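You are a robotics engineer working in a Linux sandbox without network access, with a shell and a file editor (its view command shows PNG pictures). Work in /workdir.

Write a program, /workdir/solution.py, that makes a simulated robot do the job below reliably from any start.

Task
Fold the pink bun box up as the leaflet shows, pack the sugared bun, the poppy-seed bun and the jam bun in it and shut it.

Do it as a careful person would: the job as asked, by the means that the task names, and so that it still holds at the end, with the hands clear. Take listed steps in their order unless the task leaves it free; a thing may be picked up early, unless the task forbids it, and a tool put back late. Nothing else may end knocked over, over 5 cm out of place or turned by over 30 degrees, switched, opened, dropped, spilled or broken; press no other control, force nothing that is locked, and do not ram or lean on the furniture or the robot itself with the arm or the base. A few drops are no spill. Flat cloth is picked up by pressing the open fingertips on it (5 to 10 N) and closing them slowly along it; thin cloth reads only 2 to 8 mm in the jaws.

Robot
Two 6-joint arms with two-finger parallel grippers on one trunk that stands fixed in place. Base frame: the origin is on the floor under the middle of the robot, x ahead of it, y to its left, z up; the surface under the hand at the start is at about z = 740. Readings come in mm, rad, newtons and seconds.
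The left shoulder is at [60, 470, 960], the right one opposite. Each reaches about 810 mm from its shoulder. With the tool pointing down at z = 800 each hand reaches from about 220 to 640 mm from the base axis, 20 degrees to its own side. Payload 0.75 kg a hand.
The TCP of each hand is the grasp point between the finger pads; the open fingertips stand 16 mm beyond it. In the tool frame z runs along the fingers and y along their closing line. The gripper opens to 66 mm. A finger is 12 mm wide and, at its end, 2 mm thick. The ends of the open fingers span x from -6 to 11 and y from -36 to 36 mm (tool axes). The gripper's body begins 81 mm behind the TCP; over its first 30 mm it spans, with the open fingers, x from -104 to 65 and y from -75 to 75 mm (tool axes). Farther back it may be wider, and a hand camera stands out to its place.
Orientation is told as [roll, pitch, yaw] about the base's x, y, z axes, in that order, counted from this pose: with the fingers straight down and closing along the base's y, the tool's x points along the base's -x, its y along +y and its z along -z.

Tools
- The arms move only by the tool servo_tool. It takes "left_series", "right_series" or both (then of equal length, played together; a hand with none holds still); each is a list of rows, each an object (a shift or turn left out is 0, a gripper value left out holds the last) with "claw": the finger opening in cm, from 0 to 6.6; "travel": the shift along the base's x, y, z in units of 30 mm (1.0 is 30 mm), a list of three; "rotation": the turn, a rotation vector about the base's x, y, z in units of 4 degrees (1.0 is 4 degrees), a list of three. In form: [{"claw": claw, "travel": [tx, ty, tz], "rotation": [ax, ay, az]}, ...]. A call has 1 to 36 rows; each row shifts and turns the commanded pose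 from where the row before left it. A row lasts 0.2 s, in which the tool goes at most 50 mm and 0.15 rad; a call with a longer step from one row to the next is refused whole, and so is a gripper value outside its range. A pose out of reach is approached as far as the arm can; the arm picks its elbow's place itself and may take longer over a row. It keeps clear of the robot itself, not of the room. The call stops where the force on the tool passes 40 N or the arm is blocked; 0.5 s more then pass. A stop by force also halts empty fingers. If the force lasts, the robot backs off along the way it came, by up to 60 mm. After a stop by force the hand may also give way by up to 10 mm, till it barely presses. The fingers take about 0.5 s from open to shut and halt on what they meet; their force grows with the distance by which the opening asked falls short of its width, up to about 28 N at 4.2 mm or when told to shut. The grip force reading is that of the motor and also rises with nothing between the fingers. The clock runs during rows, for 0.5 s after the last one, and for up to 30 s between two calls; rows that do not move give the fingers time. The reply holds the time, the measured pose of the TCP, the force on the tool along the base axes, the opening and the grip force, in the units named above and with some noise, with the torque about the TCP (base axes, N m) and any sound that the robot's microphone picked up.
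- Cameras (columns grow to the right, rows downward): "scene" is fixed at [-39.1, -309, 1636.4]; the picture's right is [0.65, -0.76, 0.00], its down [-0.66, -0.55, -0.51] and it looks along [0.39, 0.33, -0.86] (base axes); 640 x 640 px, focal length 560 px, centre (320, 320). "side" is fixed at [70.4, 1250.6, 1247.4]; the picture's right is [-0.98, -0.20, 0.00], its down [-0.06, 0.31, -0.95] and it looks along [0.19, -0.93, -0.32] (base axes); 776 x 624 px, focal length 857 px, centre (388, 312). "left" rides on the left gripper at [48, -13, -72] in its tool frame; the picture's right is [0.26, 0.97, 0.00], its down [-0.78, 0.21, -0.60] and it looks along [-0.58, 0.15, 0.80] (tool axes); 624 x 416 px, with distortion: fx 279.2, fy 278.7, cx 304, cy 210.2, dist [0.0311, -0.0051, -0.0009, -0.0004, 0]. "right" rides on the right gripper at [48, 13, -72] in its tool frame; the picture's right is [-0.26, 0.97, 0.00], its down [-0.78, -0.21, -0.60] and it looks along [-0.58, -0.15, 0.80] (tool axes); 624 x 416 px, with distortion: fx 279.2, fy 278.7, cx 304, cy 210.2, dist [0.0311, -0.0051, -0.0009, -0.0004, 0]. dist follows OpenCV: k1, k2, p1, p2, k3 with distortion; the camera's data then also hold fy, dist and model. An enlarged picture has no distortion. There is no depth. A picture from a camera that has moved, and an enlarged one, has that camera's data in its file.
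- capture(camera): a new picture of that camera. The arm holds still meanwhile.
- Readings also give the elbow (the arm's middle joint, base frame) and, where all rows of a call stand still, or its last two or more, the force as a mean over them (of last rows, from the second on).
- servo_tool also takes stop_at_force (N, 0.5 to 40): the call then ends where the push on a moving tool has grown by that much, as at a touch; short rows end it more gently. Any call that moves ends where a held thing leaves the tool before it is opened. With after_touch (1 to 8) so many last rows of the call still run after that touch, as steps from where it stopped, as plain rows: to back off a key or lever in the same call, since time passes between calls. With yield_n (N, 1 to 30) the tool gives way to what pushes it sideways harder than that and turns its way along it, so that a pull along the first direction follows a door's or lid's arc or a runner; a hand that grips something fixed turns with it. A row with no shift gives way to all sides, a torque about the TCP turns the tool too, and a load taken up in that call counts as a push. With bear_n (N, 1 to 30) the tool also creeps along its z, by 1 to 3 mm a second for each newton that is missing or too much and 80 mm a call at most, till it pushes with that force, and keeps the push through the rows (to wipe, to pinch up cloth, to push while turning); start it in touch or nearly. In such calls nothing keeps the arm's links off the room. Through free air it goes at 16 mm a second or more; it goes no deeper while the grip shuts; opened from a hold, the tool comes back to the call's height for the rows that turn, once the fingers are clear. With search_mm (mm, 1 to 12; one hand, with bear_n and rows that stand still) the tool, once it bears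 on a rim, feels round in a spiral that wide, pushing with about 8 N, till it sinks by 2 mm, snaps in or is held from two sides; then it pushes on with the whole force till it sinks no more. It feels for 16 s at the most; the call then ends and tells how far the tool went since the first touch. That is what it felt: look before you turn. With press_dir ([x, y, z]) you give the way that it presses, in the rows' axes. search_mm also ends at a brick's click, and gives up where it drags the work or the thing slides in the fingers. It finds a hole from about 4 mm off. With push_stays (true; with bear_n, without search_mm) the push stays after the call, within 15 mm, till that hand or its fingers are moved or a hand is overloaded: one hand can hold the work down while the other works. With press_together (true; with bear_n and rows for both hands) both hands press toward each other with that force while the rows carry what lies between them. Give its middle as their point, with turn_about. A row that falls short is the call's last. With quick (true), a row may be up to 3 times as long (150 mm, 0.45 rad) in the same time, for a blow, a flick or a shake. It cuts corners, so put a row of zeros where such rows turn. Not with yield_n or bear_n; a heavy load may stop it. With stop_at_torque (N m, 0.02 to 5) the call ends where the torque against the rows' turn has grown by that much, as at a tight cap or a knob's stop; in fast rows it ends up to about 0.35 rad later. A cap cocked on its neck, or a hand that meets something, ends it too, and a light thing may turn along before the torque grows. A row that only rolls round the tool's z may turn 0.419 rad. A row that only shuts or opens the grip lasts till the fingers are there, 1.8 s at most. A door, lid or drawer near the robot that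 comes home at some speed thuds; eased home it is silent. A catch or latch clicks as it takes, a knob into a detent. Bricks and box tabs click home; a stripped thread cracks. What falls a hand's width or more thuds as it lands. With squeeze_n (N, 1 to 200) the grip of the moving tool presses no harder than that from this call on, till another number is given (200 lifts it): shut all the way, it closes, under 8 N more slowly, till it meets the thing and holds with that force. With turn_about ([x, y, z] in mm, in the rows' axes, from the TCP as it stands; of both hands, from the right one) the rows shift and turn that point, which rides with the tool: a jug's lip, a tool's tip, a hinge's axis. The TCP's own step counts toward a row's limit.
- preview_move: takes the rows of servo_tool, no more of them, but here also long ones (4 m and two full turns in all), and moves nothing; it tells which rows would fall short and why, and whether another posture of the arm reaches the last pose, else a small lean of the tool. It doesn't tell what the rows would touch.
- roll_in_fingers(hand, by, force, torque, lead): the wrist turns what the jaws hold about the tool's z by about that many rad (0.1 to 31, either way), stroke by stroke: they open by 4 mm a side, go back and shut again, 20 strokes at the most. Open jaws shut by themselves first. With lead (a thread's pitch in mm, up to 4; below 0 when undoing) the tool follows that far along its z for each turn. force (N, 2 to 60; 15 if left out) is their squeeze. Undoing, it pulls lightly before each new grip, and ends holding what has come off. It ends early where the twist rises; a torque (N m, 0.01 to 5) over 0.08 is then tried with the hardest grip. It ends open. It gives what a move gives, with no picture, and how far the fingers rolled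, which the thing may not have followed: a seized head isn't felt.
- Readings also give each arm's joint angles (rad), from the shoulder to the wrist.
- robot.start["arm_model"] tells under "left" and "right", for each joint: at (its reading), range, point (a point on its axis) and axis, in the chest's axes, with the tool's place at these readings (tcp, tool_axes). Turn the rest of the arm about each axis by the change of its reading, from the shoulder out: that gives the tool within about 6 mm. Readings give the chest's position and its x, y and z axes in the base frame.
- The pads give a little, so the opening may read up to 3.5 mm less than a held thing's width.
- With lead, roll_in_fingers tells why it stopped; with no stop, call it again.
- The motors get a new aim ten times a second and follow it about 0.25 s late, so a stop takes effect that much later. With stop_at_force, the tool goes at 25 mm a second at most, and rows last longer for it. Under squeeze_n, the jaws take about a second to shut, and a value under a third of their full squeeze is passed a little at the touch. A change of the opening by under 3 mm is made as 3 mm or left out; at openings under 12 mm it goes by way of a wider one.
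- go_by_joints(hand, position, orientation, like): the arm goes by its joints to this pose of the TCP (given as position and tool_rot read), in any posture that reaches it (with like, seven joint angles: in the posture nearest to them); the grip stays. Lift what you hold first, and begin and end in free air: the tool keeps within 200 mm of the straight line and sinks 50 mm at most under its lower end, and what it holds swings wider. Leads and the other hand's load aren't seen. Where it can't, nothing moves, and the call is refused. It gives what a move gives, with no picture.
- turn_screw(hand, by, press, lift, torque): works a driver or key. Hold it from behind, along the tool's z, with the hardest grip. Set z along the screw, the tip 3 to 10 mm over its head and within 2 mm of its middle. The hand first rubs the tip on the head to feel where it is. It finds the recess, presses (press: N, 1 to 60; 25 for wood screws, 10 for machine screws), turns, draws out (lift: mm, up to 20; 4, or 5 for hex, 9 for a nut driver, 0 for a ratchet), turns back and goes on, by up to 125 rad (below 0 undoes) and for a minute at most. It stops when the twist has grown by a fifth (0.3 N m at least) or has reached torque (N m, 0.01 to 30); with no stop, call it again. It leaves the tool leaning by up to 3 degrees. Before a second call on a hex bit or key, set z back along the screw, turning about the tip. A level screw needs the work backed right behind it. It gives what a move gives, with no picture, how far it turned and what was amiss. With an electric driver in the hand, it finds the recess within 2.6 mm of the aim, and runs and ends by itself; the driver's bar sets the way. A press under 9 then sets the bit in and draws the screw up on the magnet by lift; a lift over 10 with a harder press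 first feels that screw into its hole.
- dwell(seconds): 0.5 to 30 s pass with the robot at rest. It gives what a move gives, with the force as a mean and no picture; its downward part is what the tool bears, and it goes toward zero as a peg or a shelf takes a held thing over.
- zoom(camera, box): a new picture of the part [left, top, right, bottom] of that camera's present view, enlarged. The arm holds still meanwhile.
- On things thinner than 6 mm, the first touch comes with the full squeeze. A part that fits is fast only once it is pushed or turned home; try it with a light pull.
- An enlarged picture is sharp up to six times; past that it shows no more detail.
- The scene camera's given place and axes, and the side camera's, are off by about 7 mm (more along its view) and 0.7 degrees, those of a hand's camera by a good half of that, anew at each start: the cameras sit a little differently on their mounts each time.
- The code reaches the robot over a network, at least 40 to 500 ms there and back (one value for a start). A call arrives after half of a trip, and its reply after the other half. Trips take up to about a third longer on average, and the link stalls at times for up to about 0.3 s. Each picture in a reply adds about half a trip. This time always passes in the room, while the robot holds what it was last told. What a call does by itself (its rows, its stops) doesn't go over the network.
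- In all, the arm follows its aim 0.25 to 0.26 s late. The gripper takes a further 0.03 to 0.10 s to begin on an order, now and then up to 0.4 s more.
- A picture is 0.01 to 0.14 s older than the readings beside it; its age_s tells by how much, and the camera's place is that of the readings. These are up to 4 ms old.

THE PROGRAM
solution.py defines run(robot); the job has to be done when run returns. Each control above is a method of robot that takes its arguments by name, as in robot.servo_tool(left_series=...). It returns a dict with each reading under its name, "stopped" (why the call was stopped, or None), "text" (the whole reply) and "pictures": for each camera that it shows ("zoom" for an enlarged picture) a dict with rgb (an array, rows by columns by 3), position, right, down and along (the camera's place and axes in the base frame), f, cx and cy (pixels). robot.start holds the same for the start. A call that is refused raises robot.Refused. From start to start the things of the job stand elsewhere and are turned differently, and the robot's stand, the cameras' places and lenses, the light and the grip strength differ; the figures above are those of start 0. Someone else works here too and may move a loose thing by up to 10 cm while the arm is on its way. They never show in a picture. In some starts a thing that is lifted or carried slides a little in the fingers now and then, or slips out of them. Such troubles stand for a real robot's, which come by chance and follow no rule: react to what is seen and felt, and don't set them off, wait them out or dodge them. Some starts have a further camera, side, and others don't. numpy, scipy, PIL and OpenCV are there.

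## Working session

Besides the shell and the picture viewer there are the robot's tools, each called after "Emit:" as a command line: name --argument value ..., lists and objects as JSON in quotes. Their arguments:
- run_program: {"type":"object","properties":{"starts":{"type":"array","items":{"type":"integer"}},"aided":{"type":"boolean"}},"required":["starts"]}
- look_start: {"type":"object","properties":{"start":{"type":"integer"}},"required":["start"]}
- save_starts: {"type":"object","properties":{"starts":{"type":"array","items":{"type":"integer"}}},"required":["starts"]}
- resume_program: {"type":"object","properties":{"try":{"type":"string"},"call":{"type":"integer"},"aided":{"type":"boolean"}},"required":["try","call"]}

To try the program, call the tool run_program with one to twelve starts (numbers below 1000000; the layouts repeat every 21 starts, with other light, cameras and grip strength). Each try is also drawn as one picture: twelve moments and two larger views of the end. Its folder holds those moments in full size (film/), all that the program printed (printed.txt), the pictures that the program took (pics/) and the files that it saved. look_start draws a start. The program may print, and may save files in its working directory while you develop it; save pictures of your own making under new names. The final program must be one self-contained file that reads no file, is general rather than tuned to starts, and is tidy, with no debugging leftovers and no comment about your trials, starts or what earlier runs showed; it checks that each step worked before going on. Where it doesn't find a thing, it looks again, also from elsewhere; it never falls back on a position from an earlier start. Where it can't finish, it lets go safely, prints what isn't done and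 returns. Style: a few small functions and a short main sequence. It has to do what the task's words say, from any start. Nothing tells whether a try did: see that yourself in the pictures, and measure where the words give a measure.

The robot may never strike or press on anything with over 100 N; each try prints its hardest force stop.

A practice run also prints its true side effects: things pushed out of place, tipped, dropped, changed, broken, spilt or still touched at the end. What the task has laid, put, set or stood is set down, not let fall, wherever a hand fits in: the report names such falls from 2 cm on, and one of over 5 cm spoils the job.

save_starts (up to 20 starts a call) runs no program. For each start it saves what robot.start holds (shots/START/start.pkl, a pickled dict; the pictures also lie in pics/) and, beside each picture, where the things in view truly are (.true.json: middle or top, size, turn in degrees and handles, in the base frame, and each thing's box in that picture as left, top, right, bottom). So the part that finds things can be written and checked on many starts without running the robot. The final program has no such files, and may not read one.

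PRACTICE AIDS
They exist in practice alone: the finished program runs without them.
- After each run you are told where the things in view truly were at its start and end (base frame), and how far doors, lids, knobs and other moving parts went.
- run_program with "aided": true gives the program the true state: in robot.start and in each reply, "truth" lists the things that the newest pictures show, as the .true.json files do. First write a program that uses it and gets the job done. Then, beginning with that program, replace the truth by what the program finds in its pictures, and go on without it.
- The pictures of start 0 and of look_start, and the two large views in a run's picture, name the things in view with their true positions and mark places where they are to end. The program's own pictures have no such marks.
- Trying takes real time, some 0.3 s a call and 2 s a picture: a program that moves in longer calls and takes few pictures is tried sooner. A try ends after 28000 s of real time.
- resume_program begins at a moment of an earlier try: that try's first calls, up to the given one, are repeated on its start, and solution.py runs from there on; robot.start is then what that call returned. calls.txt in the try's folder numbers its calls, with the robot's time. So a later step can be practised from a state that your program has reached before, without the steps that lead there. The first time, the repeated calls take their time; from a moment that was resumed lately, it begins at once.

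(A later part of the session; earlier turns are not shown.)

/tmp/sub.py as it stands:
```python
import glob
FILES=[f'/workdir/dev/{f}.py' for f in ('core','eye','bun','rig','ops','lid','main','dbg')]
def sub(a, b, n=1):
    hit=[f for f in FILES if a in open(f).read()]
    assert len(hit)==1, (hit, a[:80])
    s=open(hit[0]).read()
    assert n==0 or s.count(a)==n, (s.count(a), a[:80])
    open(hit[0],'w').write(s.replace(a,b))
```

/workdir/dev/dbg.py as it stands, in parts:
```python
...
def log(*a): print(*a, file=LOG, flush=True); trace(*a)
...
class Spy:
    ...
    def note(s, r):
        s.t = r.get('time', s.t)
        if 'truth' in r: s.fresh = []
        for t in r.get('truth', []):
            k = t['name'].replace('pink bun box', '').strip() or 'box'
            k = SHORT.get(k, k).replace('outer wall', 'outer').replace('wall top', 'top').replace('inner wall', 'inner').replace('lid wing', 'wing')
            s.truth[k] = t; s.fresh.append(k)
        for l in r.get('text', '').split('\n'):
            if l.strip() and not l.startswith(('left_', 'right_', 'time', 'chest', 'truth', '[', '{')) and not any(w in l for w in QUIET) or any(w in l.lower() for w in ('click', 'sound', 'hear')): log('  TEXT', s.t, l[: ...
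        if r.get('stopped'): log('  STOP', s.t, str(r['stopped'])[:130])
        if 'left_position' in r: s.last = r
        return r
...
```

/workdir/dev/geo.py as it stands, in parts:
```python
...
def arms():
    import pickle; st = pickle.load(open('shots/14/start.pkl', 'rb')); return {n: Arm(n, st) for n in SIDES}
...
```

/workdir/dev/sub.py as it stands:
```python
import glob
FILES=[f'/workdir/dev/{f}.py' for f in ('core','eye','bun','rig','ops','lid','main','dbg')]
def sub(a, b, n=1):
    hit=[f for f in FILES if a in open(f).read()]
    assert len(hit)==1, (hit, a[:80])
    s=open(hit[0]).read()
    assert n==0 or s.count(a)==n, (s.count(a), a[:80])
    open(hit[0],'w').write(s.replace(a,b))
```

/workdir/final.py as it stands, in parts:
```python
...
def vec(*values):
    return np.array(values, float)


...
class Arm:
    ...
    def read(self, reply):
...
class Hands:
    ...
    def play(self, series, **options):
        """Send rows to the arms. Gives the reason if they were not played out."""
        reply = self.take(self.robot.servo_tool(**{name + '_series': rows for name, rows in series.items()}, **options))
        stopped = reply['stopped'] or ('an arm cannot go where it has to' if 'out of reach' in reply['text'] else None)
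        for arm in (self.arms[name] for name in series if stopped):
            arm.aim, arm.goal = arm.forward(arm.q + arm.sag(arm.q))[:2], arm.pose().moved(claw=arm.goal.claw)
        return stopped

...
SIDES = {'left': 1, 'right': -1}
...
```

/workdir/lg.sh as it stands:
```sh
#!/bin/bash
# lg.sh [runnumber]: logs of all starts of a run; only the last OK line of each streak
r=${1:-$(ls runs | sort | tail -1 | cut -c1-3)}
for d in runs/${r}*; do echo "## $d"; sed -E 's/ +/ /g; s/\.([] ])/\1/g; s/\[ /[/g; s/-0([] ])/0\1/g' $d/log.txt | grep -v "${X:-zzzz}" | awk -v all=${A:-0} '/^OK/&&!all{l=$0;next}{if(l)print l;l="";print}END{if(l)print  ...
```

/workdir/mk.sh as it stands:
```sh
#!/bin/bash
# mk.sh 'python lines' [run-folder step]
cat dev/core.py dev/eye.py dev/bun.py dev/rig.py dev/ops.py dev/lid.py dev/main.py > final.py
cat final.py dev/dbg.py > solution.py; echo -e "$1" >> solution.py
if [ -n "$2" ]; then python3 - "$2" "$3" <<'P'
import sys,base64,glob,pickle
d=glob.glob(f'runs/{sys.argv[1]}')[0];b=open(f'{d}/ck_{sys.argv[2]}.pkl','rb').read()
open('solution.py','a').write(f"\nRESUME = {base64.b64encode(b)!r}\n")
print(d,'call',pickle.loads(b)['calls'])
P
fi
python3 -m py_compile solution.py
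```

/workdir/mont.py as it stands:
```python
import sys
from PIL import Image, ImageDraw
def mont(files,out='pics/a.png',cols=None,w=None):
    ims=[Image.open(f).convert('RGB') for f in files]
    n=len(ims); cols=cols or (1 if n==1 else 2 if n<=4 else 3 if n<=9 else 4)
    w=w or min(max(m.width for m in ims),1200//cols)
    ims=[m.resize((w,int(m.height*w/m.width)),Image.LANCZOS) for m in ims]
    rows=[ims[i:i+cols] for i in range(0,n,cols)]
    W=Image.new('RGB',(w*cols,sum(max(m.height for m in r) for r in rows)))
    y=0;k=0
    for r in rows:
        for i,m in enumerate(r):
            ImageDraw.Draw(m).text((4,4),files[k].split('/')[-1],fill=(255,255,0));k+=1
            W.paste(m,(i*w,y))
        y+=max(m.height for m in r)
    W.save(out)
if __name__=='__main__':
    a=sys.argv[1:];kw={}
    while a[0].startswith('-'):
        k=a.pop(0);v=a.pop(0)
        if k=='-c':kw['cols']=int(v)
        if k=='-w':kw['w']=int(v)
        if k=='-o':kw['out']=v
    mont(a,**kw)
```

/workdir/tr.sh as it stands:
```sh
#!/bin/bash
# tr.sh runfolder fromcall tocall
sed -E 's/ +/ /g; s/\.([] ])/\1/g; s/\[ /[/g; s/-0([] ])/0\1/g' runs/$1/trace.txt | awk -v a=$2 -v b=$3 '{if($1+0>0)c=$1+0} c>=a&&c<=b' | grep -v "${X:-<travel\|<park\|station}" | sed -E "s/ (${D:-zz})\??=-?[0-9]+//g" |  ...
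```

```bash
cd /workdir; A=1 W=230 ./lg.sh 088
```

```text
## runs/088_start10
 search<survey [316 190 -22] err[-4 1 0] 
OK 0 survey c=32 t=44 [320 189 741] -22 t0 | err[-1 1 0] [347 172 0] [345 50 0]
 45 look<locate<approach<drag right False 77 / 141 err[-1 1 0] 
 STOP 218.0 stopped in row 4 (left hand): the held thing left the tool; the commanded pose is now the measured one
 TROUBLE 137 move<pinch_up<lift_edges stopped in row 4 (left hand): the held thing left the tool; the commanded pose is now the measured one | [347 167 741] -2 t0 lbe=21
OK 1 lift_edges c=224 t=376 [354 184 741] -3 t0 front=11 lbe=21 rbe?=21 ri?=16 | err[-1 -1 0] 
OK 2 fold_front c=250 t=430 [357 185 741] -4 t0 front=88 lbe=21 lfe=-11 rbe?=21 rfe?=-11 ri?=16 | err[-3 -2 1] lfe+11
OK 3 fold_back_ear c=282 t=483 [359 188 741] -5 t0 front=88 lbe=94 lfe=-11 rbe?=21 rfe?=-11 ri?=16 | err[-1 -3 0] lbe-6 lfe+11
OK 4 fold_back_ear c=312 t=535 [361 187 741] -5 t0 front=88 lbe=94 lfe=-11 rbe?=92 rfe?=-11 ri?=16 | err[0 1 0] lbe-6 lfe+11
OK 5 fold_front_ear c=343 t=582 [359 186 741] -5 t0 front=88 lbe=94 lfe=-11 rbe?=92 rfe?=88 ri?=16 | err[5 2 1] lbe-5 lfe+11
 356 look<locate<approach<crease_inner right False 58 / 107 err[5 2 1] lbe-5 lfe+11
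OK 6 crease_side c=389 t=667 [360 186 741] -6 t0 front=88 lbe=94 lfe=-11 rbe?=92 rfe?=88 ro?=41 rt?=10 ri?=92 | err[1 2 1] lbe-4 lfe+11
 TEXT 759.5 heard: click, click
OK 7 close_side c=448 t=784 [365 183 741] -7 t0 front=88 back?=85 lbe=89 lfe=-11 rbe?=89 rfe?=90 ro?=90 rt?=92 ri?=87 | err[1 3 1] lfe+11
OK 8 fold_front_ear c=498 t=865 [341 52 741] 0 t0 front?=91 back?=86 lbe=89 lfe=89 rbe?=90 rfe?=90 ro?=90 rt?=92 ri?=89 | err[3 -2 0] 
OK 9 crease_side c=567 t=996 [342 50 741] 0 t0 front?=91 back?=86 lbe?=89 lfe=89 lo=39 lt=10 li=92 rbe?=90 rfe?=90 ro?=90 rt?=92 ri?=89 | err[2 -2 0] lfe+4
 TEXT 1063.2 heard: click, click
OK 10 close_side c=613 t=1086 [336 50 741] -4 t0 front?=91 back?=89 lbe?=90 lfe=90 lo=90 lt=86 li=93 rbe?=90 rfe?=90 ro?=90 rt?=91 ri?=89 | err[5 0 2] 
 TROUBLE 616 first_in_reach<choose_grasp<pack_bun the right hand cannot reach its work | [336 50 741] -4 t0 front?=91 back?=89 lbe?=90 lfe?=90 lo?=90 lt=86 li?=93 rbe=90 rfe=90 ro=90 rt=91 ri=89
 TROUBLE 630 first_in_reach<choose_grasp<pack_bun the right hand cannot reach its work | [336 50 741] -4 t0 front?=91 back?=89 lbe?=90 lfe?=90 lo?=90 lt=86 li?=93 rbe=90 rfe=90 ro=90 rt=91 ri=89
 TROUBLE 644 first_in_reach<choose_grasp<pack_bun the right hand cannot reach its work | [336 50 741] -4 t0 front?=91 back?=89 lbe?=90 lfe?=90 lo?=90 lt=86 li?=93 rbe=90 rfe=90 ro=90 rt=91 ri=89
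 TROUBLE 656 first_in_reach<choose_grasp<pack_bun the right hand cannot reach its work | [336 50 741] -4 t0 front?=91 back?=89 lbe?=90 lfe?=90 lo?=90 lt=86 li?=93 rbe=90 rfe=90 ro=90 rt=91 ri=89
GAVE UP
## runs/088_start19
 search<survey [436 198 12] err[4 4 0] 
OK 0 survey c=33 t=42 [432 194 741] 12 t0 | err[-5 -1 0] [351 175 0] [345 50 0]
 79 look<locate<approach<drag right False 77 / 161 err[-5 0 0] 
 108 look<locate<approach<drag right False 71 / 146 err[-5 -1 1] 
OK 1 lift_edges c=255 t=396 [364 188 741] -1 t0 front=12 lbe=13 rbe?=23 ri?=16 | err[-2 -1 0] 
OK 2 fold_front c=281 t=448 [365 188 741] -1 t0 front=89 lbe=13 lfe=-12 rbe?=23 rfe?=-12 ri?=16 | err[-3 -1 0] lfe+13
OK 3 fold_back_ear c=306 t=489 [365 188 741] -1 t0 front=89 lbe=92 lfe=-12 rbe?=23 rfe?=-12 ri?=16 | err[-4 -1 0] lbe-4 lfe+13
OK 4 fold_back_ear c=336 t=537 [367 188 741] -1 t0 front=89 lbe=92 lfe=-12 rbe?=93 rfe?=-12 ri?=16 | err[-5 -1 0] lbe-4 lfe+13
OK 5 fold_front_ear c=367 t=581 [367 186 741] -1 t0 front=89 lbe=92 lfe=-12 rbe?=93 rfe?=88 ri?=16 | err[-5 2 0] lfe+13
OK 6 crease_side c=419 t=668 [368 185 741] -1 t0 front=89 lbe=92 lfe=-12 rbe?=92 rfe?=88 ro?=30 rt?=4 ri?=92 | err[-5 0 0] lfe+13
 TEXT 759.6 heard: click, click
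OK 7 close_side c=482 t=780 [368 181 741] 1 t0 front=89 back=85 lbe=89 lfe=-12 rbe?=89 rfe?=90 ro?=90 rt?=91 ri?=88 | err[-4 0 0] lfe+12
OK 8 fold_front_ear c=539 t=864 [350 52 741] -1 t0 front?=91 back?=86 lbe=86 lfe=89 rbe?=90 rfe?=90 ro?=90 rt?=91 ri?=89 | err[-5 -3 0] lbe+5
 547 look<locate<approach<take_wall right False 31 / 53 err[-5 -3 0] 
 574 look<locate<approach<crease_inner left False 27 / 48 err[-4 1 0] 
 STOP 957.6 stopped in row 8 (left hand): the force on the tool passed its limit at 40 N (the readings are from after the stop); the commanded
 TROUBLE 593 move<crease_outer<crease_side stopped in row 8 (left hand): the force on the tool passed its limit at 40 N (the readings are from after the stop); the commanded pose is now the mea | [351 49 741] -1 t0 front?=91 back?
 614 look<locate<approach<take_wall right False 36 / 84 err[-5 -3 1] front+33 rbe-16 ro+16
OK 9 crease_side c=646 t=1035 [358 57 741] 0 t0 front?=91 back?=86 lbe=88 lfe=89 lo=38 lt=10 li=91 rbe?=90 rfe?=90 ro?=90 rt?=91 ri?=89 | err[-5 -6 -1] lt-12 li+11
 654 look<locate<approach<take_wall right False 3 / 85 err[-5 -6 -1] front+33 rbe-16
 TEXT 1099.3 heard: click, click
 688 look<check<lock_wall<close_side right False 29 / 72 err[-3 -2 -1] front+34
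OK 10 close_side c=694 t=1120 [356 53 741] 0 t0 front?=91 back?=89 lbe=90 lfe=90 lo=90 lt=87 li=92 rbe?=90 rfe?=90 ro?=90 rt?=90 ri?=90 | err[-4 -3 0] 
 TROUBLE 697 first_in_reach<choose_grasp<pack_bun the right hand cannot reach its work | [356 53 741] 0 t0 front?=91 back?=89 lbe?=90 lfe=90 lo?=90 lt=87 li?=92 rbe=90 rfe=90 ro=90 rt=90 ri=90
 TROUBLE 711 first_in_reach<choose_grasp<pack_bun the right hand cannot reach its work | [356 53 741] 0 t0 front?=91 back?=89 lbe?=90 lfe=90 lo?=90 lt=87 li?=92 rbe=90 rfe=90 ro=90 rt=90 ri=90
 TROUBLE 725 first_in_reach<choose_grasp<pack_bun the right hand cannot reach its work | [356 53 741] 0 t0 front?=91 back?=89 lbe?=90 lfe=90 lo?=90 lt=87 li?=92 rbe=90 rfe=90 ro=90 rt=90 ri=90
 TROUBLE 737 first_in_reach<choose_grasp<pack_bun the right hand cannot reach its work | [356 53 741] 0 t0 front?=91 back?=89 lbe?=90 lfe=90 lo?=90 lt=87 li?=92 rbe=90 rfe=90 ro=90 rt=90 ri=90
GAVE UP
## runs/088_start2
 search<survey [328 66 26] err[16 -5 -1] 
OK 0 survey c=36 t=47 [312 71 741] 27 t0 | err[0 1 0] [347 172 0] [345 50 0]
 TEXT 290.2 left hand out of reach, approached as far as the arm can: row 1 (row 1: the arm would meet the robot's body; short by 5.0 mm and 0.0 rad)
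 TROUBLE 177 move<settle<pinch_up an arm cannot go where it has to | [346 166 741] 1 t0 lbe=18 rbe=25 ri?=15
OK 1 lift_edges c=237 t=396 [351 166 741] 1 t0 front=12 lbe=18 rbe?=25 ri?=15 | err[1 4 1] 
 252 look<check<sweep_over<fold_front left False 41 / 70 err[1 4 1] lfe+13 rfe+13
OK 2 fold_front c=258 t=443 [353 168 741] 1 t0 front=89 lbe=18 lfe=-13 rbe?=25 rfe?=-13 ri?=15 | err[0 2 0] lfe+13
OK 3 fold_back_ear c=282 t=485 [353 169 741] 0 t0 front=89 lbe=92 lfe=-13 rbe?=25 rfe?=-13 ri?=15 | err[1 2 1] lbe-4 lfe+13
OK 4 fold_back_ear c=309 t=532 [356 168 741] 0 t0 front=89 lbe=92 lfe=-13 rbe?=94 rfe?=-13 ri?=15 | err[0 4 1] lbe-4 lfe+13
OK 5 fold_front_ear c=338 t=576 [357 168 741] 1 t0 front=90 lbe=92 lfe=-13 rbe?=94 rfe?=88 ri?=15 | err[3 2 0] lfe+13
OK 6 crease_side c=372 t=644 [359 166 741] 1 t0 front=89 lbe=92 lfe=-13 rbe?=94 rfe?=88 ro?=40 rt?=10 ri?=92 | err[0 6 0] lfe+13
 379 look<locate<approach<raise_back left False 43 / 110 err[0 6 0] lfe+13
 TEXT 739.2 heard: click, click
OK 7 close_side c=436 t=763 [362 167 741] -2 t0 front=89 back?=85 lbe=91 lfe=-13 rbe?=89 rfe?=90 ro?=90 rt?=92 ri?=88 | err[2 6 0] lfe+13
OK 8 fold_front_ear c=482 t=837 [343 48 741] -1 t0 front?=91 back?=86 lbe=90 lfe=88 rbe?=90 rfe?=90 ro?=90 rt?=92 ri?=88 | err[2 3 0] lfe+4
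OK 9 crease_side c=551 t=966 [344 49 741] -1 t0 front?=91 back?=86 lbe=90 lfe=88 lo=37 lt=10 li=91 rbe?=90 rfe?=90 ro?=90 rt?=92 ri?=89 | err[1 -1 0] lfe+4
 555 look<locate<approach<take_wall right False 6 / 44 err[1 -1 0] lfe+4
 TEXT 1024.9 heard: click, click
OK 10 close_side c=593 t=1047 [343 46 741] -2 t0 front?=91 back?=89 lbe=90 lfe=90 lo=90 lt=86 li=93 rbe?=90 rfe?=90 ro?=90 rt?=91 ri?=89 | err[3 8 0] lt+4
 TROUBLE 596 first_in_reach<choose_grasp<pack_bun the right hand cannot reach its work | [343 46 741] -2 t0 front?=91 back?=89 lbe?=90 lfe?=90 lo?=90 lt?=86 li?=93 rbe=90 rfe=90 ro=90 rt=91 ri=89
 bun sugared [445 -251 762] coarse [-1 4 0] fine [2 3 0] inbox [106 -298 22]
 STOP 1094.3 stopped in row 2 (right hand): the force on the tool changed by as much as was asked; the commanded pose now lies on the row's lin
 bun sugared [358 104 754] coarse [8 1 0] fine [4 2 0] inbox [10 55 14]
OK 11 pack_bun c=633 t=1109 [343 46 741] -2 t0 front?=91 back?=89 lbe=90 lfe=90 lo=90 lt=86 li=93 rbe?=90 rfe?=90 ro?=90 rt?=91 ri?=89 | err[4 4 1] lt+4
 bun poppy-seed [478 -330 762] coarse [2 6 0] fine [4 6 0] inbox [140 -377 22]
 STOP 1149.2 stopped in row 2 (right hand): the force on the tool changed by as much as was asked; the commanded pose now lies on the row's lin
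 bun poppy-seed [354 -11 754] coarse [9 5 0] fine [3 3 0] inbox [9 -61 14]
OK 12 pack_bun c=665 t=1163 [343 46 741] -2 t0 front?=91 back?=89 lbe=90 lfe=90 lo=90 lt=86 li=93 rbe?=90 rfe?=90 ro?=90 rt?=91 ri?=89 | err[4 4 1] lt+4
 bun jam [511 -408 762] coarse [2 6 0] fine [4 4 0] inbox [175 -454 22]
 STOP 1203.2 stopped in row 2 (right hand): the force on the tool changed by as much as was asked; the commanded pose now lies on the row's lin
 bun jam [336 46 754] coarse [5 4 0] fine [3 4 0] inbox [-10 -5 14]
OK 13 pack_bun c=696 t=1217 [343 46 741] -2 t0 front?=91 back?=89 lbe=90 lfe=90 lo=90 lt=86 li=93 rbe?=90 rfe?=90 ro?=90 rt?=91 ri?=89 | err[3 4 1] lt+4
 725 look<locate<approach<roll_wing left False 22 / 51 err[2 2 1] lid-4 lt+4
OK 14 shut_lid c=772 t=1367 [360 48 741] -10 t0 front?=89 back?=91 lid?=91 tuck?=88 lw=96 lbe=90 lfe=90 lo=90 lt=86 li=93 rw?=103 rbe?=90 rfe?=90 ro?=90 rt=90 ri?=89 | err[3 4 0] lw-4 lt+4
## runs/088_start8
 search<survey [232 290 16] err[-32 -11 -3] 
 7 look<survey right False 18 / 18 err[0 -2 -4] 
OK 0 survey c=32 t=45 [264 301 741] 19 t0 | err[-1 0 1] [347 172 0] [336 66 0]
OK 1 lift_edges c=197 t=356 [353 195 741] -1 t0 front=16 lbe=17 rbe?=22 ri?=16 | err[2 -2 0] 
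OK 2 fold_front c=248 t=451 [351 181 741] -2 t0 front=88 lbe=17 lfe=-11 rbe?=22 rfe?=-11 ri?=16 | err[0 -4 0] lfe+11
OK 3 fold_back_ear c=272 t=494 [352 182 741] -2 t0 front=88 lbe=92 lfe=-11 rbe?=22 rfe?=-11 ri?=16 | err[1 -3 0] lbe-4 lfe+11
OK 4 fold_back_ear c=302 t=547 [353 181 741] -2 t0 front=88 lbe=92 lfe=-11 rbe?=93 rfe?=-11 ri?=16 | err[1 -1 0] lbe-4 lfe+11
OK 5 fold_front_ear c=326 t=587 [351 181 741] -2 t0 front=88 lbe=92 lfe=-11 rbe?=93 rfe?=90 ri?=16 | err[5 1 1] lfe+11
OK 6 crease_side c=363 t=663 [352 180 741] -2 t0 front=88 lbe=92 lfe=-11 rbe?=93 rfe?=90 ro?=40 rt?=8 ri?=92 | err[2 2 0] lfe+11
 TEXT 751.9 heard: click, click
OK 7 close_side c=419 t=776 [354 175 741] 0 t0 front?=88 back?=85 lbe=88 lfe=-11 rbe?=89 rfe?=90 ro?=90 rt?=92 ri?=88 | err[1 -1 0] lfe+11
OK 8 fold_front_ear c=467 t=855 [335 69 741] 0 t0 front?=91 back?=86 lbe=88 lfe=90 rbe?=90 rfe?=90 ro?=90 rt?=92 ri?=89 | err[2 -5 0] 
 STOP 953.9 stopped in row 8 (left hand): the force on the tool passed its limit at 40 N (the readings are from after the stop); the commanded
 TROUBLE 518 move<crease_outer<crease_side stopped in row 8 (left hand): the force on the tool passed its limit at 40 N (the readings are from after the stop); the commanded pose is now the mea | [336 66 741] 0 t0 front?=91 back?=
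OK 9 crease_side c=573 t=1042 [343 76 741] 0 t0 front?=90 back?=86 lbe=88 lfe=90 lo=39 lt=9 li=92 rbe?=90 rfe?=90 ro?=90 rt?=92 ri?=88 | err[0 -4 0] lbe+25
 TEXT 1120.9 heard: click, click
OK 10 close_side c=626 t=1144 [332 80 741] -5 t0 front?=90 back?=89 lbe=90 lfe=90 lo=90 lt=87 li=93 rbe?=90 rfe?=90 ro?=90 rt?=91 ri?=89 | err[3 0 0] 
 TROUBLE 649 first_in_reach<choose_grasp<pack_bun the right hand cannot reach its work | [332 68 741] 0 t0 front?=90 back?=89 lbe?=90 lfe?=90 lo?=90 lt=87 li?=93 rbe=90 rfe=90 ro=90 rt=91 ri=89
 TROUBLE 663 first_in_reach<choose_grasp<pack_bun the right hand cannot reach its work | [332 68 741] 0 t0 front?=90 back?=89 lbe?=90 lfe?=90 lo?=90 lt=87 li?=93 rbe=90 rfe=90 ro=90 rt=91 ri=89
 TROUBLE 677 first_in_reach<choose_grasp<pack_bun the right hand cannot reach its work | [332 68 741] 0 t0 front?=90 back?=89 lbe?=90 lfe?=90 lo?=90 lt=87 li?=93 rbe=90 rfe=90 ro=90 rt=91 ri=89
 TROUBLE 689 first_in_reach<choose_grasp<pack_bun the right hand cannot reach its work | [332 68 741] 0 t0 front?=90 back?=89 lbe?=90 lfe?=90 lo?=90 lt=87 li?=93 rbe=90 rfe=90 ro=90 rt=91 ri=89
GAVE UP
```

View /workdir/runs/088_start2/film.png

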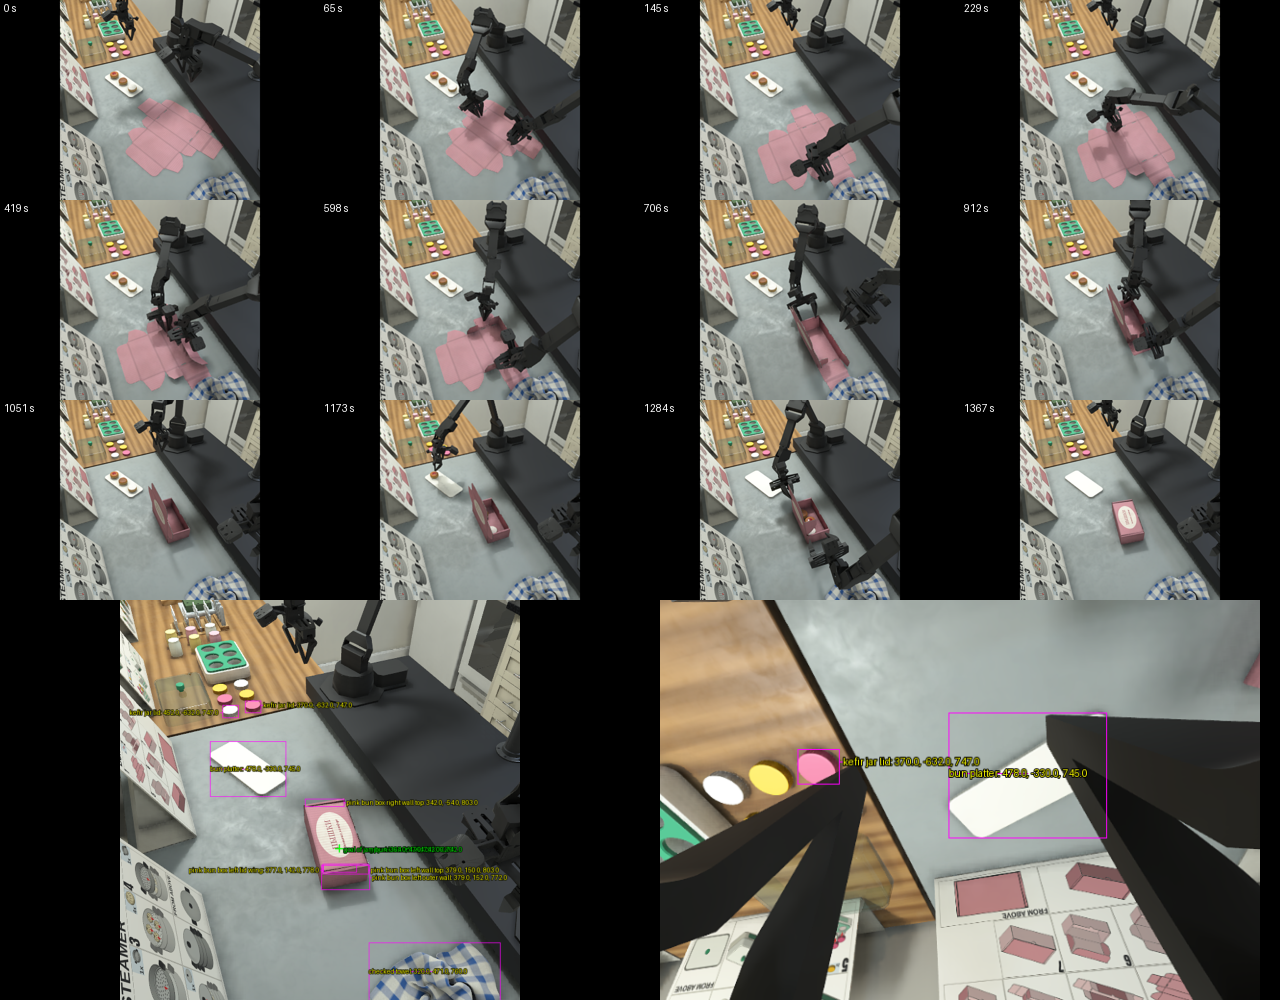

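```bash
cd /workdir; export D='front|back|lbe|lfe|rbe|rfe|ro|rt|ri'; ./tr.sh 088_start19 584 594; ./tr.sh 088_start8 511 519; echo; ./tr.sh 088_start2 537 549; echo; ./tr.sh 088_start10 553 565
```

```text
 589 look<locate<approach<crease_outer left True 108 / 118 err[-4 -3 0] lbe+5
 590 settle<crease_outer<crease_side l tip[6 158 24] off[0 1 -1] F[-2 2 -1] w65.7 | [351 49 741] -1 t0 lt=10 li=92
 591 settle<crease_outer<crease_side l tip[7 157 25] off[1 0 0] F[-1 1 1] w65.7 | [351 49 741] -1 t0 lt=10 li=92
 592 crease_outer<crease_side l tip[6 157 22] off[0 1 1] F[-3 4 8] w65.4 | [351 49 741] -1 t0 lt=10 li=92
 STOP 957.6 stopped in row 8 (left hand): the force on the tool passed its limit at 40 N (the readings are from after the stop); the commanded
 TROUBLE 593 move<crease_outer<crease_side stopped in row 8 (left hand): the force on the tool passed its limit at 40 N (the readings are from after the stop); the commanded pose is now the mea | [351 49 741] -1 t0 lt=10
 511 look<locate<approach<crease_outer left True 96 / 119 err[1 -2 -1] 
 512 settle<crease_outer<crease_side l tip[5 157 24] off[-1 0 -1] F[0 0 0] w65.7 | [336 66 741] 0 t0 lt=9 li=92
 513 settle<crease_outer<crease_side l tip[5 156 25] off[-1 -1 1] F[1 -1 0] w65.7 | [336 66 741] 0 t0 lt=9 li=92
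 514 settle<crease_outer<crease_side l tip[5 156 24] off[-1 0 -1] F[0 0 -1] w65.7 | [336 66 741] 0 t0 lt=9 li=92
 515 settle<crease_outer<crease_side l tip[7 156 25] off[1 -1 1] F[2 -1 -2] w65.7 | [336 66 741] 0 t0 lt=9 li=92
 516 settle<crease_outer<crease_side l tip[5 157 24] off[-1 0 -1] F[1 1 -2] w65.7 | [336 66 741] 0 t0 lt=9 li=92
 517 crease_outer<crease_side l tip[5 157 21] off[-1 1 -1] F[-2 2 5] w65.3 | [336 66 741] 0 t0 lt=9 li=92
 STOP 953.9 stopped in row 8 (left hand): the force on the tool passed its limit at 40 N (the readings are from after the stop); the commanded
 TROUBLE 518 move<crease_outer<crease_side stopped in row 8 (left hand): the force on the tool passed its limit at 40 N (the readings are from after the stop); the commanded pose is now the mea | [336 66 741] 0 t0 lt=9 l

 537 crease_outer<crease_side l tip[4 143 23] off[-2 -2 1] F[1 4 1] w66.0 | [344 46 741] -1 t0 lo=4 lt=10 li=92
 538 crease_outer<crease_side l tip[3 138 36] off[-3 -6 1] F[2 -1 -3] w66.0 | [344 46 743] -1 t1 lo=15 lt=10 li=92
 539 crease_outer<crease_side l tip[6 96 81] off[0 2 -3] F[1 0 -1] w66.0 | [344 46 743] -1 t1 lo=74 lt=10 li=92
 541 crease_outer<crease_side l tip[8 157 133] off[2 0 1] F[2 -1 -1] w66.0 | [344 46 741] -1 t0 lo?=74 lt=10 li=91
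 543 look<check<crease_outer<crease_side left True 66 / 91 err[1 2 0] 
 543 look<check<crease_outer<crease_side scene True 118 / 123 err[1 2 0] 

 553 crease_outer<crease_side l tip[3 147 22] off[-3 1 1] F[-2 5 3] w66.0 | [342 49 741] 0 t0 lt=10 li=92
 554 crease_outer<crease_side l tip[5 145 35] off[-1 0 0] F[1 5 0] w66.0 | [342 49 741] 0 t0 lo=11 lt=10 li=92
 555 crease_outer<crease_side l tip[11 96 86] off[5 2 2] F[1 4 5] w65.2 | [343 49 741] -1 t0 lo=76 lt=10 li=92
 557 crease_outer<crease_side l tip[7 155 133] off[1 -2 1] F[1 -1 0] w66.0 | [343 49 741] 0 t0 lo?=76 lt=10 li=92
 559 look<check<crease_outer<crease_side left True 99 / 111 err[1 -1 0] 
 559 look<check<crease_outer<crease_side scene True 74 / 88 err[1 -1 0] 
```

```bash
cd /workdir; ls runs/088_start19 | head -30; grep -n "^593\|^592\|^594" runs/088_start19/calls.txt | cut -c1-900; export D='front|back|lbe|lfe|rbe|rfe|ro|rt|ri'; X=zzzz ./tr.sh 088_start19 594 600;  X=zzzz ./tr.sh 088_start8 519 524; ./tr.sh 088_start19 632 640; ./tr.sh 088_start8 560 568
```

```text
calls.txt
ck_0.pkl
ck_1.pkl
ck_10.pkl
ck_2.pkl
ck_3.pkl
ck_4.pkl
ck_5.pkl
ck_6.pkl
ck_7.pkl
ck_8.pkl
ck_9.pkl
film
film.png
log.txt
pics
printed.txt
solution.py
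trace.txt
v01_79right.png
v02_108right.png
v03_547right.png
v04_574left.png
v05_trouble.png
v06_614right.png
v07_654right.png
v08_688right.png
v09_trouble.png
v10_trouble.png
592:592 955.5 s servo_tool
593:593 957.6 s servo_tool
594:594 957.6 s capture
 596 let_go<park<withdraw l tip[7 207 94] off[-1 4 1] F[0 0 0] w65.7 | [351 50 741] -1 t0 lt=10 li=92
 597 station<park<withdraw l tip[8 205 252] off[0 2 0] F[0 0 0] w65.7 | [351 50 741] -1 t0 lt?=10 li?=92
 599 let_go<park<withdraw r tip[-9 -94 51] off[5 7 9] F[2 2 -3] w5.3 | [357 58 753] -1 t2 lt?=10 li?=92
 600 grip<let_go<park<withdraw r tip[-8 -92 53] off[6 8 11] F[2 4 -3] w33.4 | [357 57 741] -1 t0 lt?=10 li?=92
 521 let_go<park<withdraw l tip[5 208 90] off[-3 2 -2] F[0 -1 -1] w65.7 | [336 66 741] 0 t0 lt=9 li=92
 522 station<park<withdraw l tip[5 207 251] off[-3 1 -2] F[-2 0 -1] w65.7 | [336 66 741] 0 t0 lt?=9 li?=92
 524 let_go<park<withdraw r tip[-5 -94 54] off[6 8 12] F[3 5 -3] w5.6 | [342 76 756] 0 t2 lt?=9 li?=92
 632 crease_outer<crease_side l tip[5 146 22] off[-1 0 1] F[-1 6 3] w66.1 | [357 55 741] -1 t0 lt=10 li=91
 633 crease_outer<crease_side l tip[5 144 35] off[-1 0 0] F[2 4 -2] w66.1 | [357 55 741] -1 t0 lo=11 lt=10 li=91
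 634 crease_outer<crease_side l tip[7 95 87] off[1 1 3] F[-3 3 6] w65.4 | [357 54 741] -1 t0 lo=76 lt=10 li=91
 636 crease_outer<crease_side l tip[6 158 133] off[0 1 1] F[1 0 -2] w65.7 | [357 54 741] -1 t0 lo?=77 lt=10 li=91
 638 look<check<crease_outer<crease_side left True 81 / 88 err[-4 -3 0] front+33 lt-12 li+11 rbe-16
 638 look<check<crease_outer<crease_side scene True 168 / 175 err[-4 -3 0] front+33 lt-12 li+11 rbe-16
 560 crease_outer<crease_side l tip[6 143 36] off[0 -1 0] F[0 3 -2] w66.0 | [342 73 741] 0 t0 lo=12 lt=9 li=92
 561 crease_outer<crease_side l tip[6 94 86] off[0 0 2] F[-3 2 4] w65.3 | [342 73 741] 0 t0 lo=77 lt=9 li=92
 563 crease_outer<crease_side l tip[6 157 133] off[0 1 0] F[-2 1 -1] w65.7 | [342 73 741] 0 t0 lo?=77 lt=9 li=92
 565 look<check<crease_outer<crease_side left True 72 / 94 err[2 -1 0] 
 565 look<check<crease_outer<crease_side scene True 232 / 248 err[1 -1 0] 
```

```bash
cd /workdir; python3 - <<'E'
exec(open('/workdir/dev/sub.py').read())
sub("for arm in (self.arms[name] for name in series if stopped):", "for arm in self.arms.values() if stopped else ():")
sub("""        if r.get('stopped'): log('  STOP', s.t, str(r['stopped'])[:130])""", """        if r.get('stopped'): (trace if 'as much as was asked' in r['stopped'] else log)('  STOP', s.calls, str(r['stopped'])[11:90], *(vec(*r[n + '_wrist_force']) for n in SIDES))""")
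E
./mk.sh '
UNTIL = 9
def crease_outer(rig, side):
    def pose(angle, radius, press=0, down=0):
        far, height = radius * cosd(angle), 1.3 + radius * sind(angle)
        return wall_pose(rig.box, side, -1, 6, far, height, 38, 0, 0, down + press * sind(angle), press * cosd(angle))
    for rep in range(3):
        rig.approach(side, pose(0, 78).moved(UP * 75), 10)
        rig.hands.settle({side: [pose(0, 78).moved(UP * 25), pose(0, 77).moved(UP * 3)]})
        rig.move({side: pose(0, 76, 0, 4)}, step=2)
        for r in (72, 70, 68, 67): rig.move({side: pose(0, r, 0, 3)}, step=2)
        for pr in (2, 4, 6, 8):
            rig.move({side: pose(0, 66, pr, 3)}, step=2, stop_at_force=40)
            rig.look("scene")
        rig.robot.snap("w", rig.box.at(0, 170, 10), 60)
        rig.move({side: [pose(0, 78), pose(0, 78).moved(UP * 75)]})
' 088_start19 8
```

```text
runs/088_start19 call 539
```

Emit:
resume_program --try "088_start19" --call 539 --aided true

```text
start 19: the program ran to its end; ended at 1049 s after 137 calls; force stops 0; side effects: none; picture: runs/089_start19/film.png
truly, at the start (base frame, mm): pink bun box middle [432.0, 194.0, 741.0], turned -78.0 degrees; sugared bun middle [607.0, -232.0, 762.0], turned 172.0 degrees; pink bun box inside top [436.0, 195.0, 742.0], turned -78.0 degrees; poppy-seed bun middle [619.0, -148.0, 762.0], turned -118.0 degrees; jam bun middle [631.0, -64.0, 762.0], turned -48.0 degrees; kefir jar lid middle [520.0, -638.0, 747.0], turned 90.0 degrees; pink bun box front wall middle [349.0, 176.0, 741.0], turned to 0.0 degrees (shut 90.0, open 0.0); kefir maker middle [550.0, -810.0, 767.0], turned -90.0 degrees; pink bun box right front ear middle [377.0, 52.0, 741.0], turned to -0.0 degrees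 (shut 90.0, open 0.0); kefir jar lid middle [520.0, -560.0, 747.0], turned 90.0 degrees; pink bun box left front ear middle [324.0, 301.0, 741.0], turned to -0.0 degrees (shut 90.0, open 0.0); kefir jar lid middle [602.0, -638.0, 747.0], turned 90.0 degrees; pink bun box right outer wall middle [461.0, 60.0, 741.0], turned to -0.0 degrees (shut 90.0, open 0.0); kefir jar lid middle [520.0, -482.0, 747.0], turned 90.0 degrees; pink bun box right wall top middle [468.0, 27.0, 741.0], turned to 0.0 degrees (shut 90.0, open 0.0); pink bun box left outer wall middle [403.0, 328.0, 741.0], turned to -0.0 degrees (shut 90.0, open 0.0)
truly, at the end (base frame, mm): pink bun box middle [352.0, 50.0, 741.0], turned -91.0 degrees; sugared bun middle [607.0, -232.0, 762.0], turned 172.0 degrees; pink bun box inside top [356.0, 50.0, 742.0], turned -91.0 degrees; poppy-seed bun middle [619.0, -148.0, 762.0], turned -118.0 degrees; jam bun middle [631.0, -64.0, 762.0], turned -48.0 degrees; pink bun box left lid wing middle [415.0, 170.0, 856.0], turned to 0.2 degrees (shut 90.0, open 0.0); pink bun box left inner wall middle [354.0, 217.0, 772.0], turned to 91.5 degrees (shut 90.0, open 0.0); pink bun box left wall top middle [354.0, 220.0, 742.0], turned to 9.1 degrees (shut 90.0, open 0.0); pink bun box left front ear middle [323.0, 154.0, 770.0], turned to 89.0 degrees (shut 90.0, open 0.0); pink bun box left outer wall middle [353.0, 187.0, 741.0], turned to 0.2 degrees (shut 90.0, open 0.0); pink bun box left back ear middle [385.0, 154.0, 772.0], turned to 88.5 degrees (shut 90.0, open 0.0); kefir jar lid middle [520.0, -482.0, 747.0], turned 90.0 degrees; pink bun box tuck flap middle [419.0, 49.0, 935.0], turned to -0.0 degrees (shut 90.0, open 0.0); pink bun box right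 lid wing middle [412.0, -72.0, 856.0], turned to 0.2 degrees (shut 90.0, open 0.0); checked towel middle [469.0, 622.0, 760.0], its own corners [[439.0, 691.0, 741.0], [563.0, 641.0, 741.0], [585.0, 547.0, 741.0], [366.0, 602.0, 742.0]], 22% lying open; kefir jar lid middle [520.0, -560.0, 747.0], turned 90.0 degrees
truly, parts that move: pink bun box front wall turns from 90 (shut) to 0 (open) degrees: 0 at the start, 0 to 150.4 on the way, 90.7 at the end; pink bun box right front ear turns from 90 (shut) to 0 (open) degrees: -0 at the start, -27.7 to 168.6 on the way, 89.5 at the end; pink bun box left front ear turns from 90 (shut) to 0 (open) degrees: -0 at the start, -27.7 to 172 on the way, 89 at the end; pink bun box right outer wall turns from 90 (shut) to 0 (open) degrees: -0 at the start, -0.2 to 90.4 on the way, 89.6 at the end; pink bun box right wall top turns from 90 (shut) to 0 (open) degrees: 0 at the start, -0.7 to 91.1 on the way, 90.3 at the end; pink bun box left outer wall turns from 90 (shut) to 0 (open) degrees: -0 at the start, -0.6 to 6.1 on the way, 0.2 at the end; pink bun box left wall top turns from 90 (shut) to 0 (open) degrees: 0 at the start, -0.4 to 21.7 on the way, 9.1 at the end; pink bun box left inner wall turns from 90 (shut) to 0 (open) degrees: 0 at the start, 0 to 155.7 on the way, 91.5 at the end
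```

```bash
cd /workdir; export D='front|back|lbe|lfe|rbe|rfe|ro|rt|ri'; X='look<crease\|<travel\|<park\|station\|settle' ./tr.sh 089_start19 588 680; python3 mont.py runs/089_start19/v*_w.png
```

```text
 593 look<locate<approach<crease_outer left True 111 / 115 err[-4 -3 0] 
 599 crease_outer<crease_side l tip[6 158 22] off[0 2 1] F[-1 4 8] w65.7 | [351 48 741] -1 t0 lt=9 li=92
 600 crease_outer<crease_side l tip[7 157 22] off[1 6 1] F[-5 6 8] w65.7 | [351 48 741] -1 t0 lt=9 li=92
 601 crease_outer<crease_side l tip[7 157 22] off[1 8 0] F[-5 8 11] w65.7 | [351 48 741] -1 t0 lt=9 li=92
 602 crease_outer<crease_side l tip[7 157 22] off[1 10 0] F[-6 10 13] w65.7 | [351 48 741] -1 t0 lt=9 li=92
 603 crease_outer<crease_side l tip[7 157 22] off[1 10 0] F[-7 12 13] w65.7 | [351 48 741] -1 t0 lt=9 li=92
 604 crease_outer<crease_side l tip[8 156 22] off[2 10 1] F[-4 6 2] w66.1 | [351 48 741] -1 t0 lt=9 li=92
 606 crease_outer<crease_side l tip[8 151 22] off[2 5 1] F[-3 8 7] w66.1 | [351 48 741] -1 t0 lt=9 li=92
 608 crease_outer<crease_side l tip[2 143 23] off[-4 -3 1] F[-3 5 1] w66.1 | [350 48 741] -1 t0 lo=5 lt=9 li=92
 610 crease_outer<crease_side l tip[2 141 23] off[-4 -5 1] F[-1 5 2] w65.7 | [350 48 741] -1 t0 lo=6 lt=9 li=92
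 614 crease_outer<crease_side l tip[7 159 95] off[1 1 -1] F[2 -1 -2] w66.1 | [350 48 741] -1 t0 lo?=6 lt=9 li=92
 615 travel<approach<crease_outer l tip[7 159 252] off[1 1 0] F[-1 0 -1] w66.1 | [350 48 741] -1 t0 lo?=6 lt?=9 li?=92
 620 look<locate<approach<crease_outer left True 111 / 117 err[-3 -3 0] 
 625 crease_outer<crease_side l tip[7 157 22] off[1 1 0] F[-3 4 8] w65.7 | [350 48 741] -1 t0 lt=9 li=92
 626 crease_outer<crease_side l tip[7 157 22] off[1 5 0] F[-6 7 10] w65.7 | [350 48 741] -1 t0 lt=9 li=92
 627 crease_outer<crease_side l tip[8 157 22] off[2 7 1] F[-5 7 11] w65.7 | [350 48 741] -1 t0 lt=9 li=92
 628 crease_outer<crease_side l tip[8 157 22] off[2 9 1] F[-8 10 14] w65.7 | [350 48 741] -1 t0 lt=9 li=92
 629 crease_outer<crease_side l tip[8 156 22] off[2 10 1] F[-10 11 16] w65.7 | [350 48 741] -1 t0 lt=9 li=92
 630 crease_outer<crease_side l tip[8 156 22] off[2 11 1] F[-8 14 15] w65.7 | [350 48 741] -1 t0 lt=9 li=92
 632 crease_outer<crease_side l tip[4 146 22] off[-2 1 1] F[-1 4 2] w66.1 | [350 47 741] -1 t0 lt=9 li=92
 634 crease_outer<crease_side l tip[4 146 22] off[-2 0 1] F[-3 9 7] w66.1 | [350 47 741] -1 t0 lt=9 li=92
 636 crease_outer<crease_side l tip[5 146 23] off[-1 0 1] F[1 8 5] w66.1 | [351 47 741] -1 t0 lt=9 li=92
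 640 crease_outer<crease_side l tip[9 158 99] off[3 0 2] F[2 -1 -2] w66.1 | [351 47 741] -1 t0 lt=9 li=92
 641 travel<approach<crease_outer l tip[10 158 252] off[4 0 -1] F[0 1 -2] w66.1 | [351 47 741] -1 t0 lt?=9 li?=92
 648 look<locate<approach<crease_outer left True 111 / 120 err[-4 -2 0] 
 653 crease_outer<crease_side l tip[6 156 22] off[0 1 0] F[-2 1 7] w65.4 | [351 47 741] -1 t0 lt=9 li=92
 654 crease_outer<crease_side l tip[6 156 22] off[0 5 0] F[-2 7 10] w65.7 | [351 47 741] -1 t0 lt=9 li=92
 655 crease_outer<crease_side l tip[7 156 22] off[1 6 1] F[-5 9 12] w65.7 | [351 47 741] -1 t0 lt=9 li=92
 656 crease_outer<crease_side l tip[7 156 22] off[1 8 0] F[-7 10 14] w65.7 | [351 47 741] -1 t0 lt=9 li=92
 657 crease_outer<crease_side l tip[7 156 22] off[1 9 0] F[-7 11 16] w65.7 | [351 47 741] -1 t0 lt=9 li=92
 658 crease_outer<crease_side l tip[4 148 23] off[-2 2 1] F[-3 2 4] w66.1 | [351 47 741] -1 t0 lt=9 li=92
 660 crease_outer<crease_side l tip[3 146 22] off[-3 1 1] F[-5 7 5] w66.1 | [351 47 741] -1 t0 lt=9 li=92
 662 crease_outer<crease_side l tip[4 146 22] off[-2 0 1] F[0 8 5] w66.1 | [351 46 741] -2 t0 lt=9 li=92
 664 crease_outer<crease_side l tip[4 145 22] off[-2 -1 1] F[-2 11 6] w66.1 | [351 46 741] -2 t0 lt=9 li=92
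 668 crease_outer<crease_side l tip[6 155 96] off[0 -2 -1] F[0 1 -1] w66.1 | [351 46 741] -2 t0 lt=9 li=92
OK 9 crease_side c=676 t=1049 [352 50 741] -1 t0 lt=9 li=92 | err[-5 -5 0] 
```

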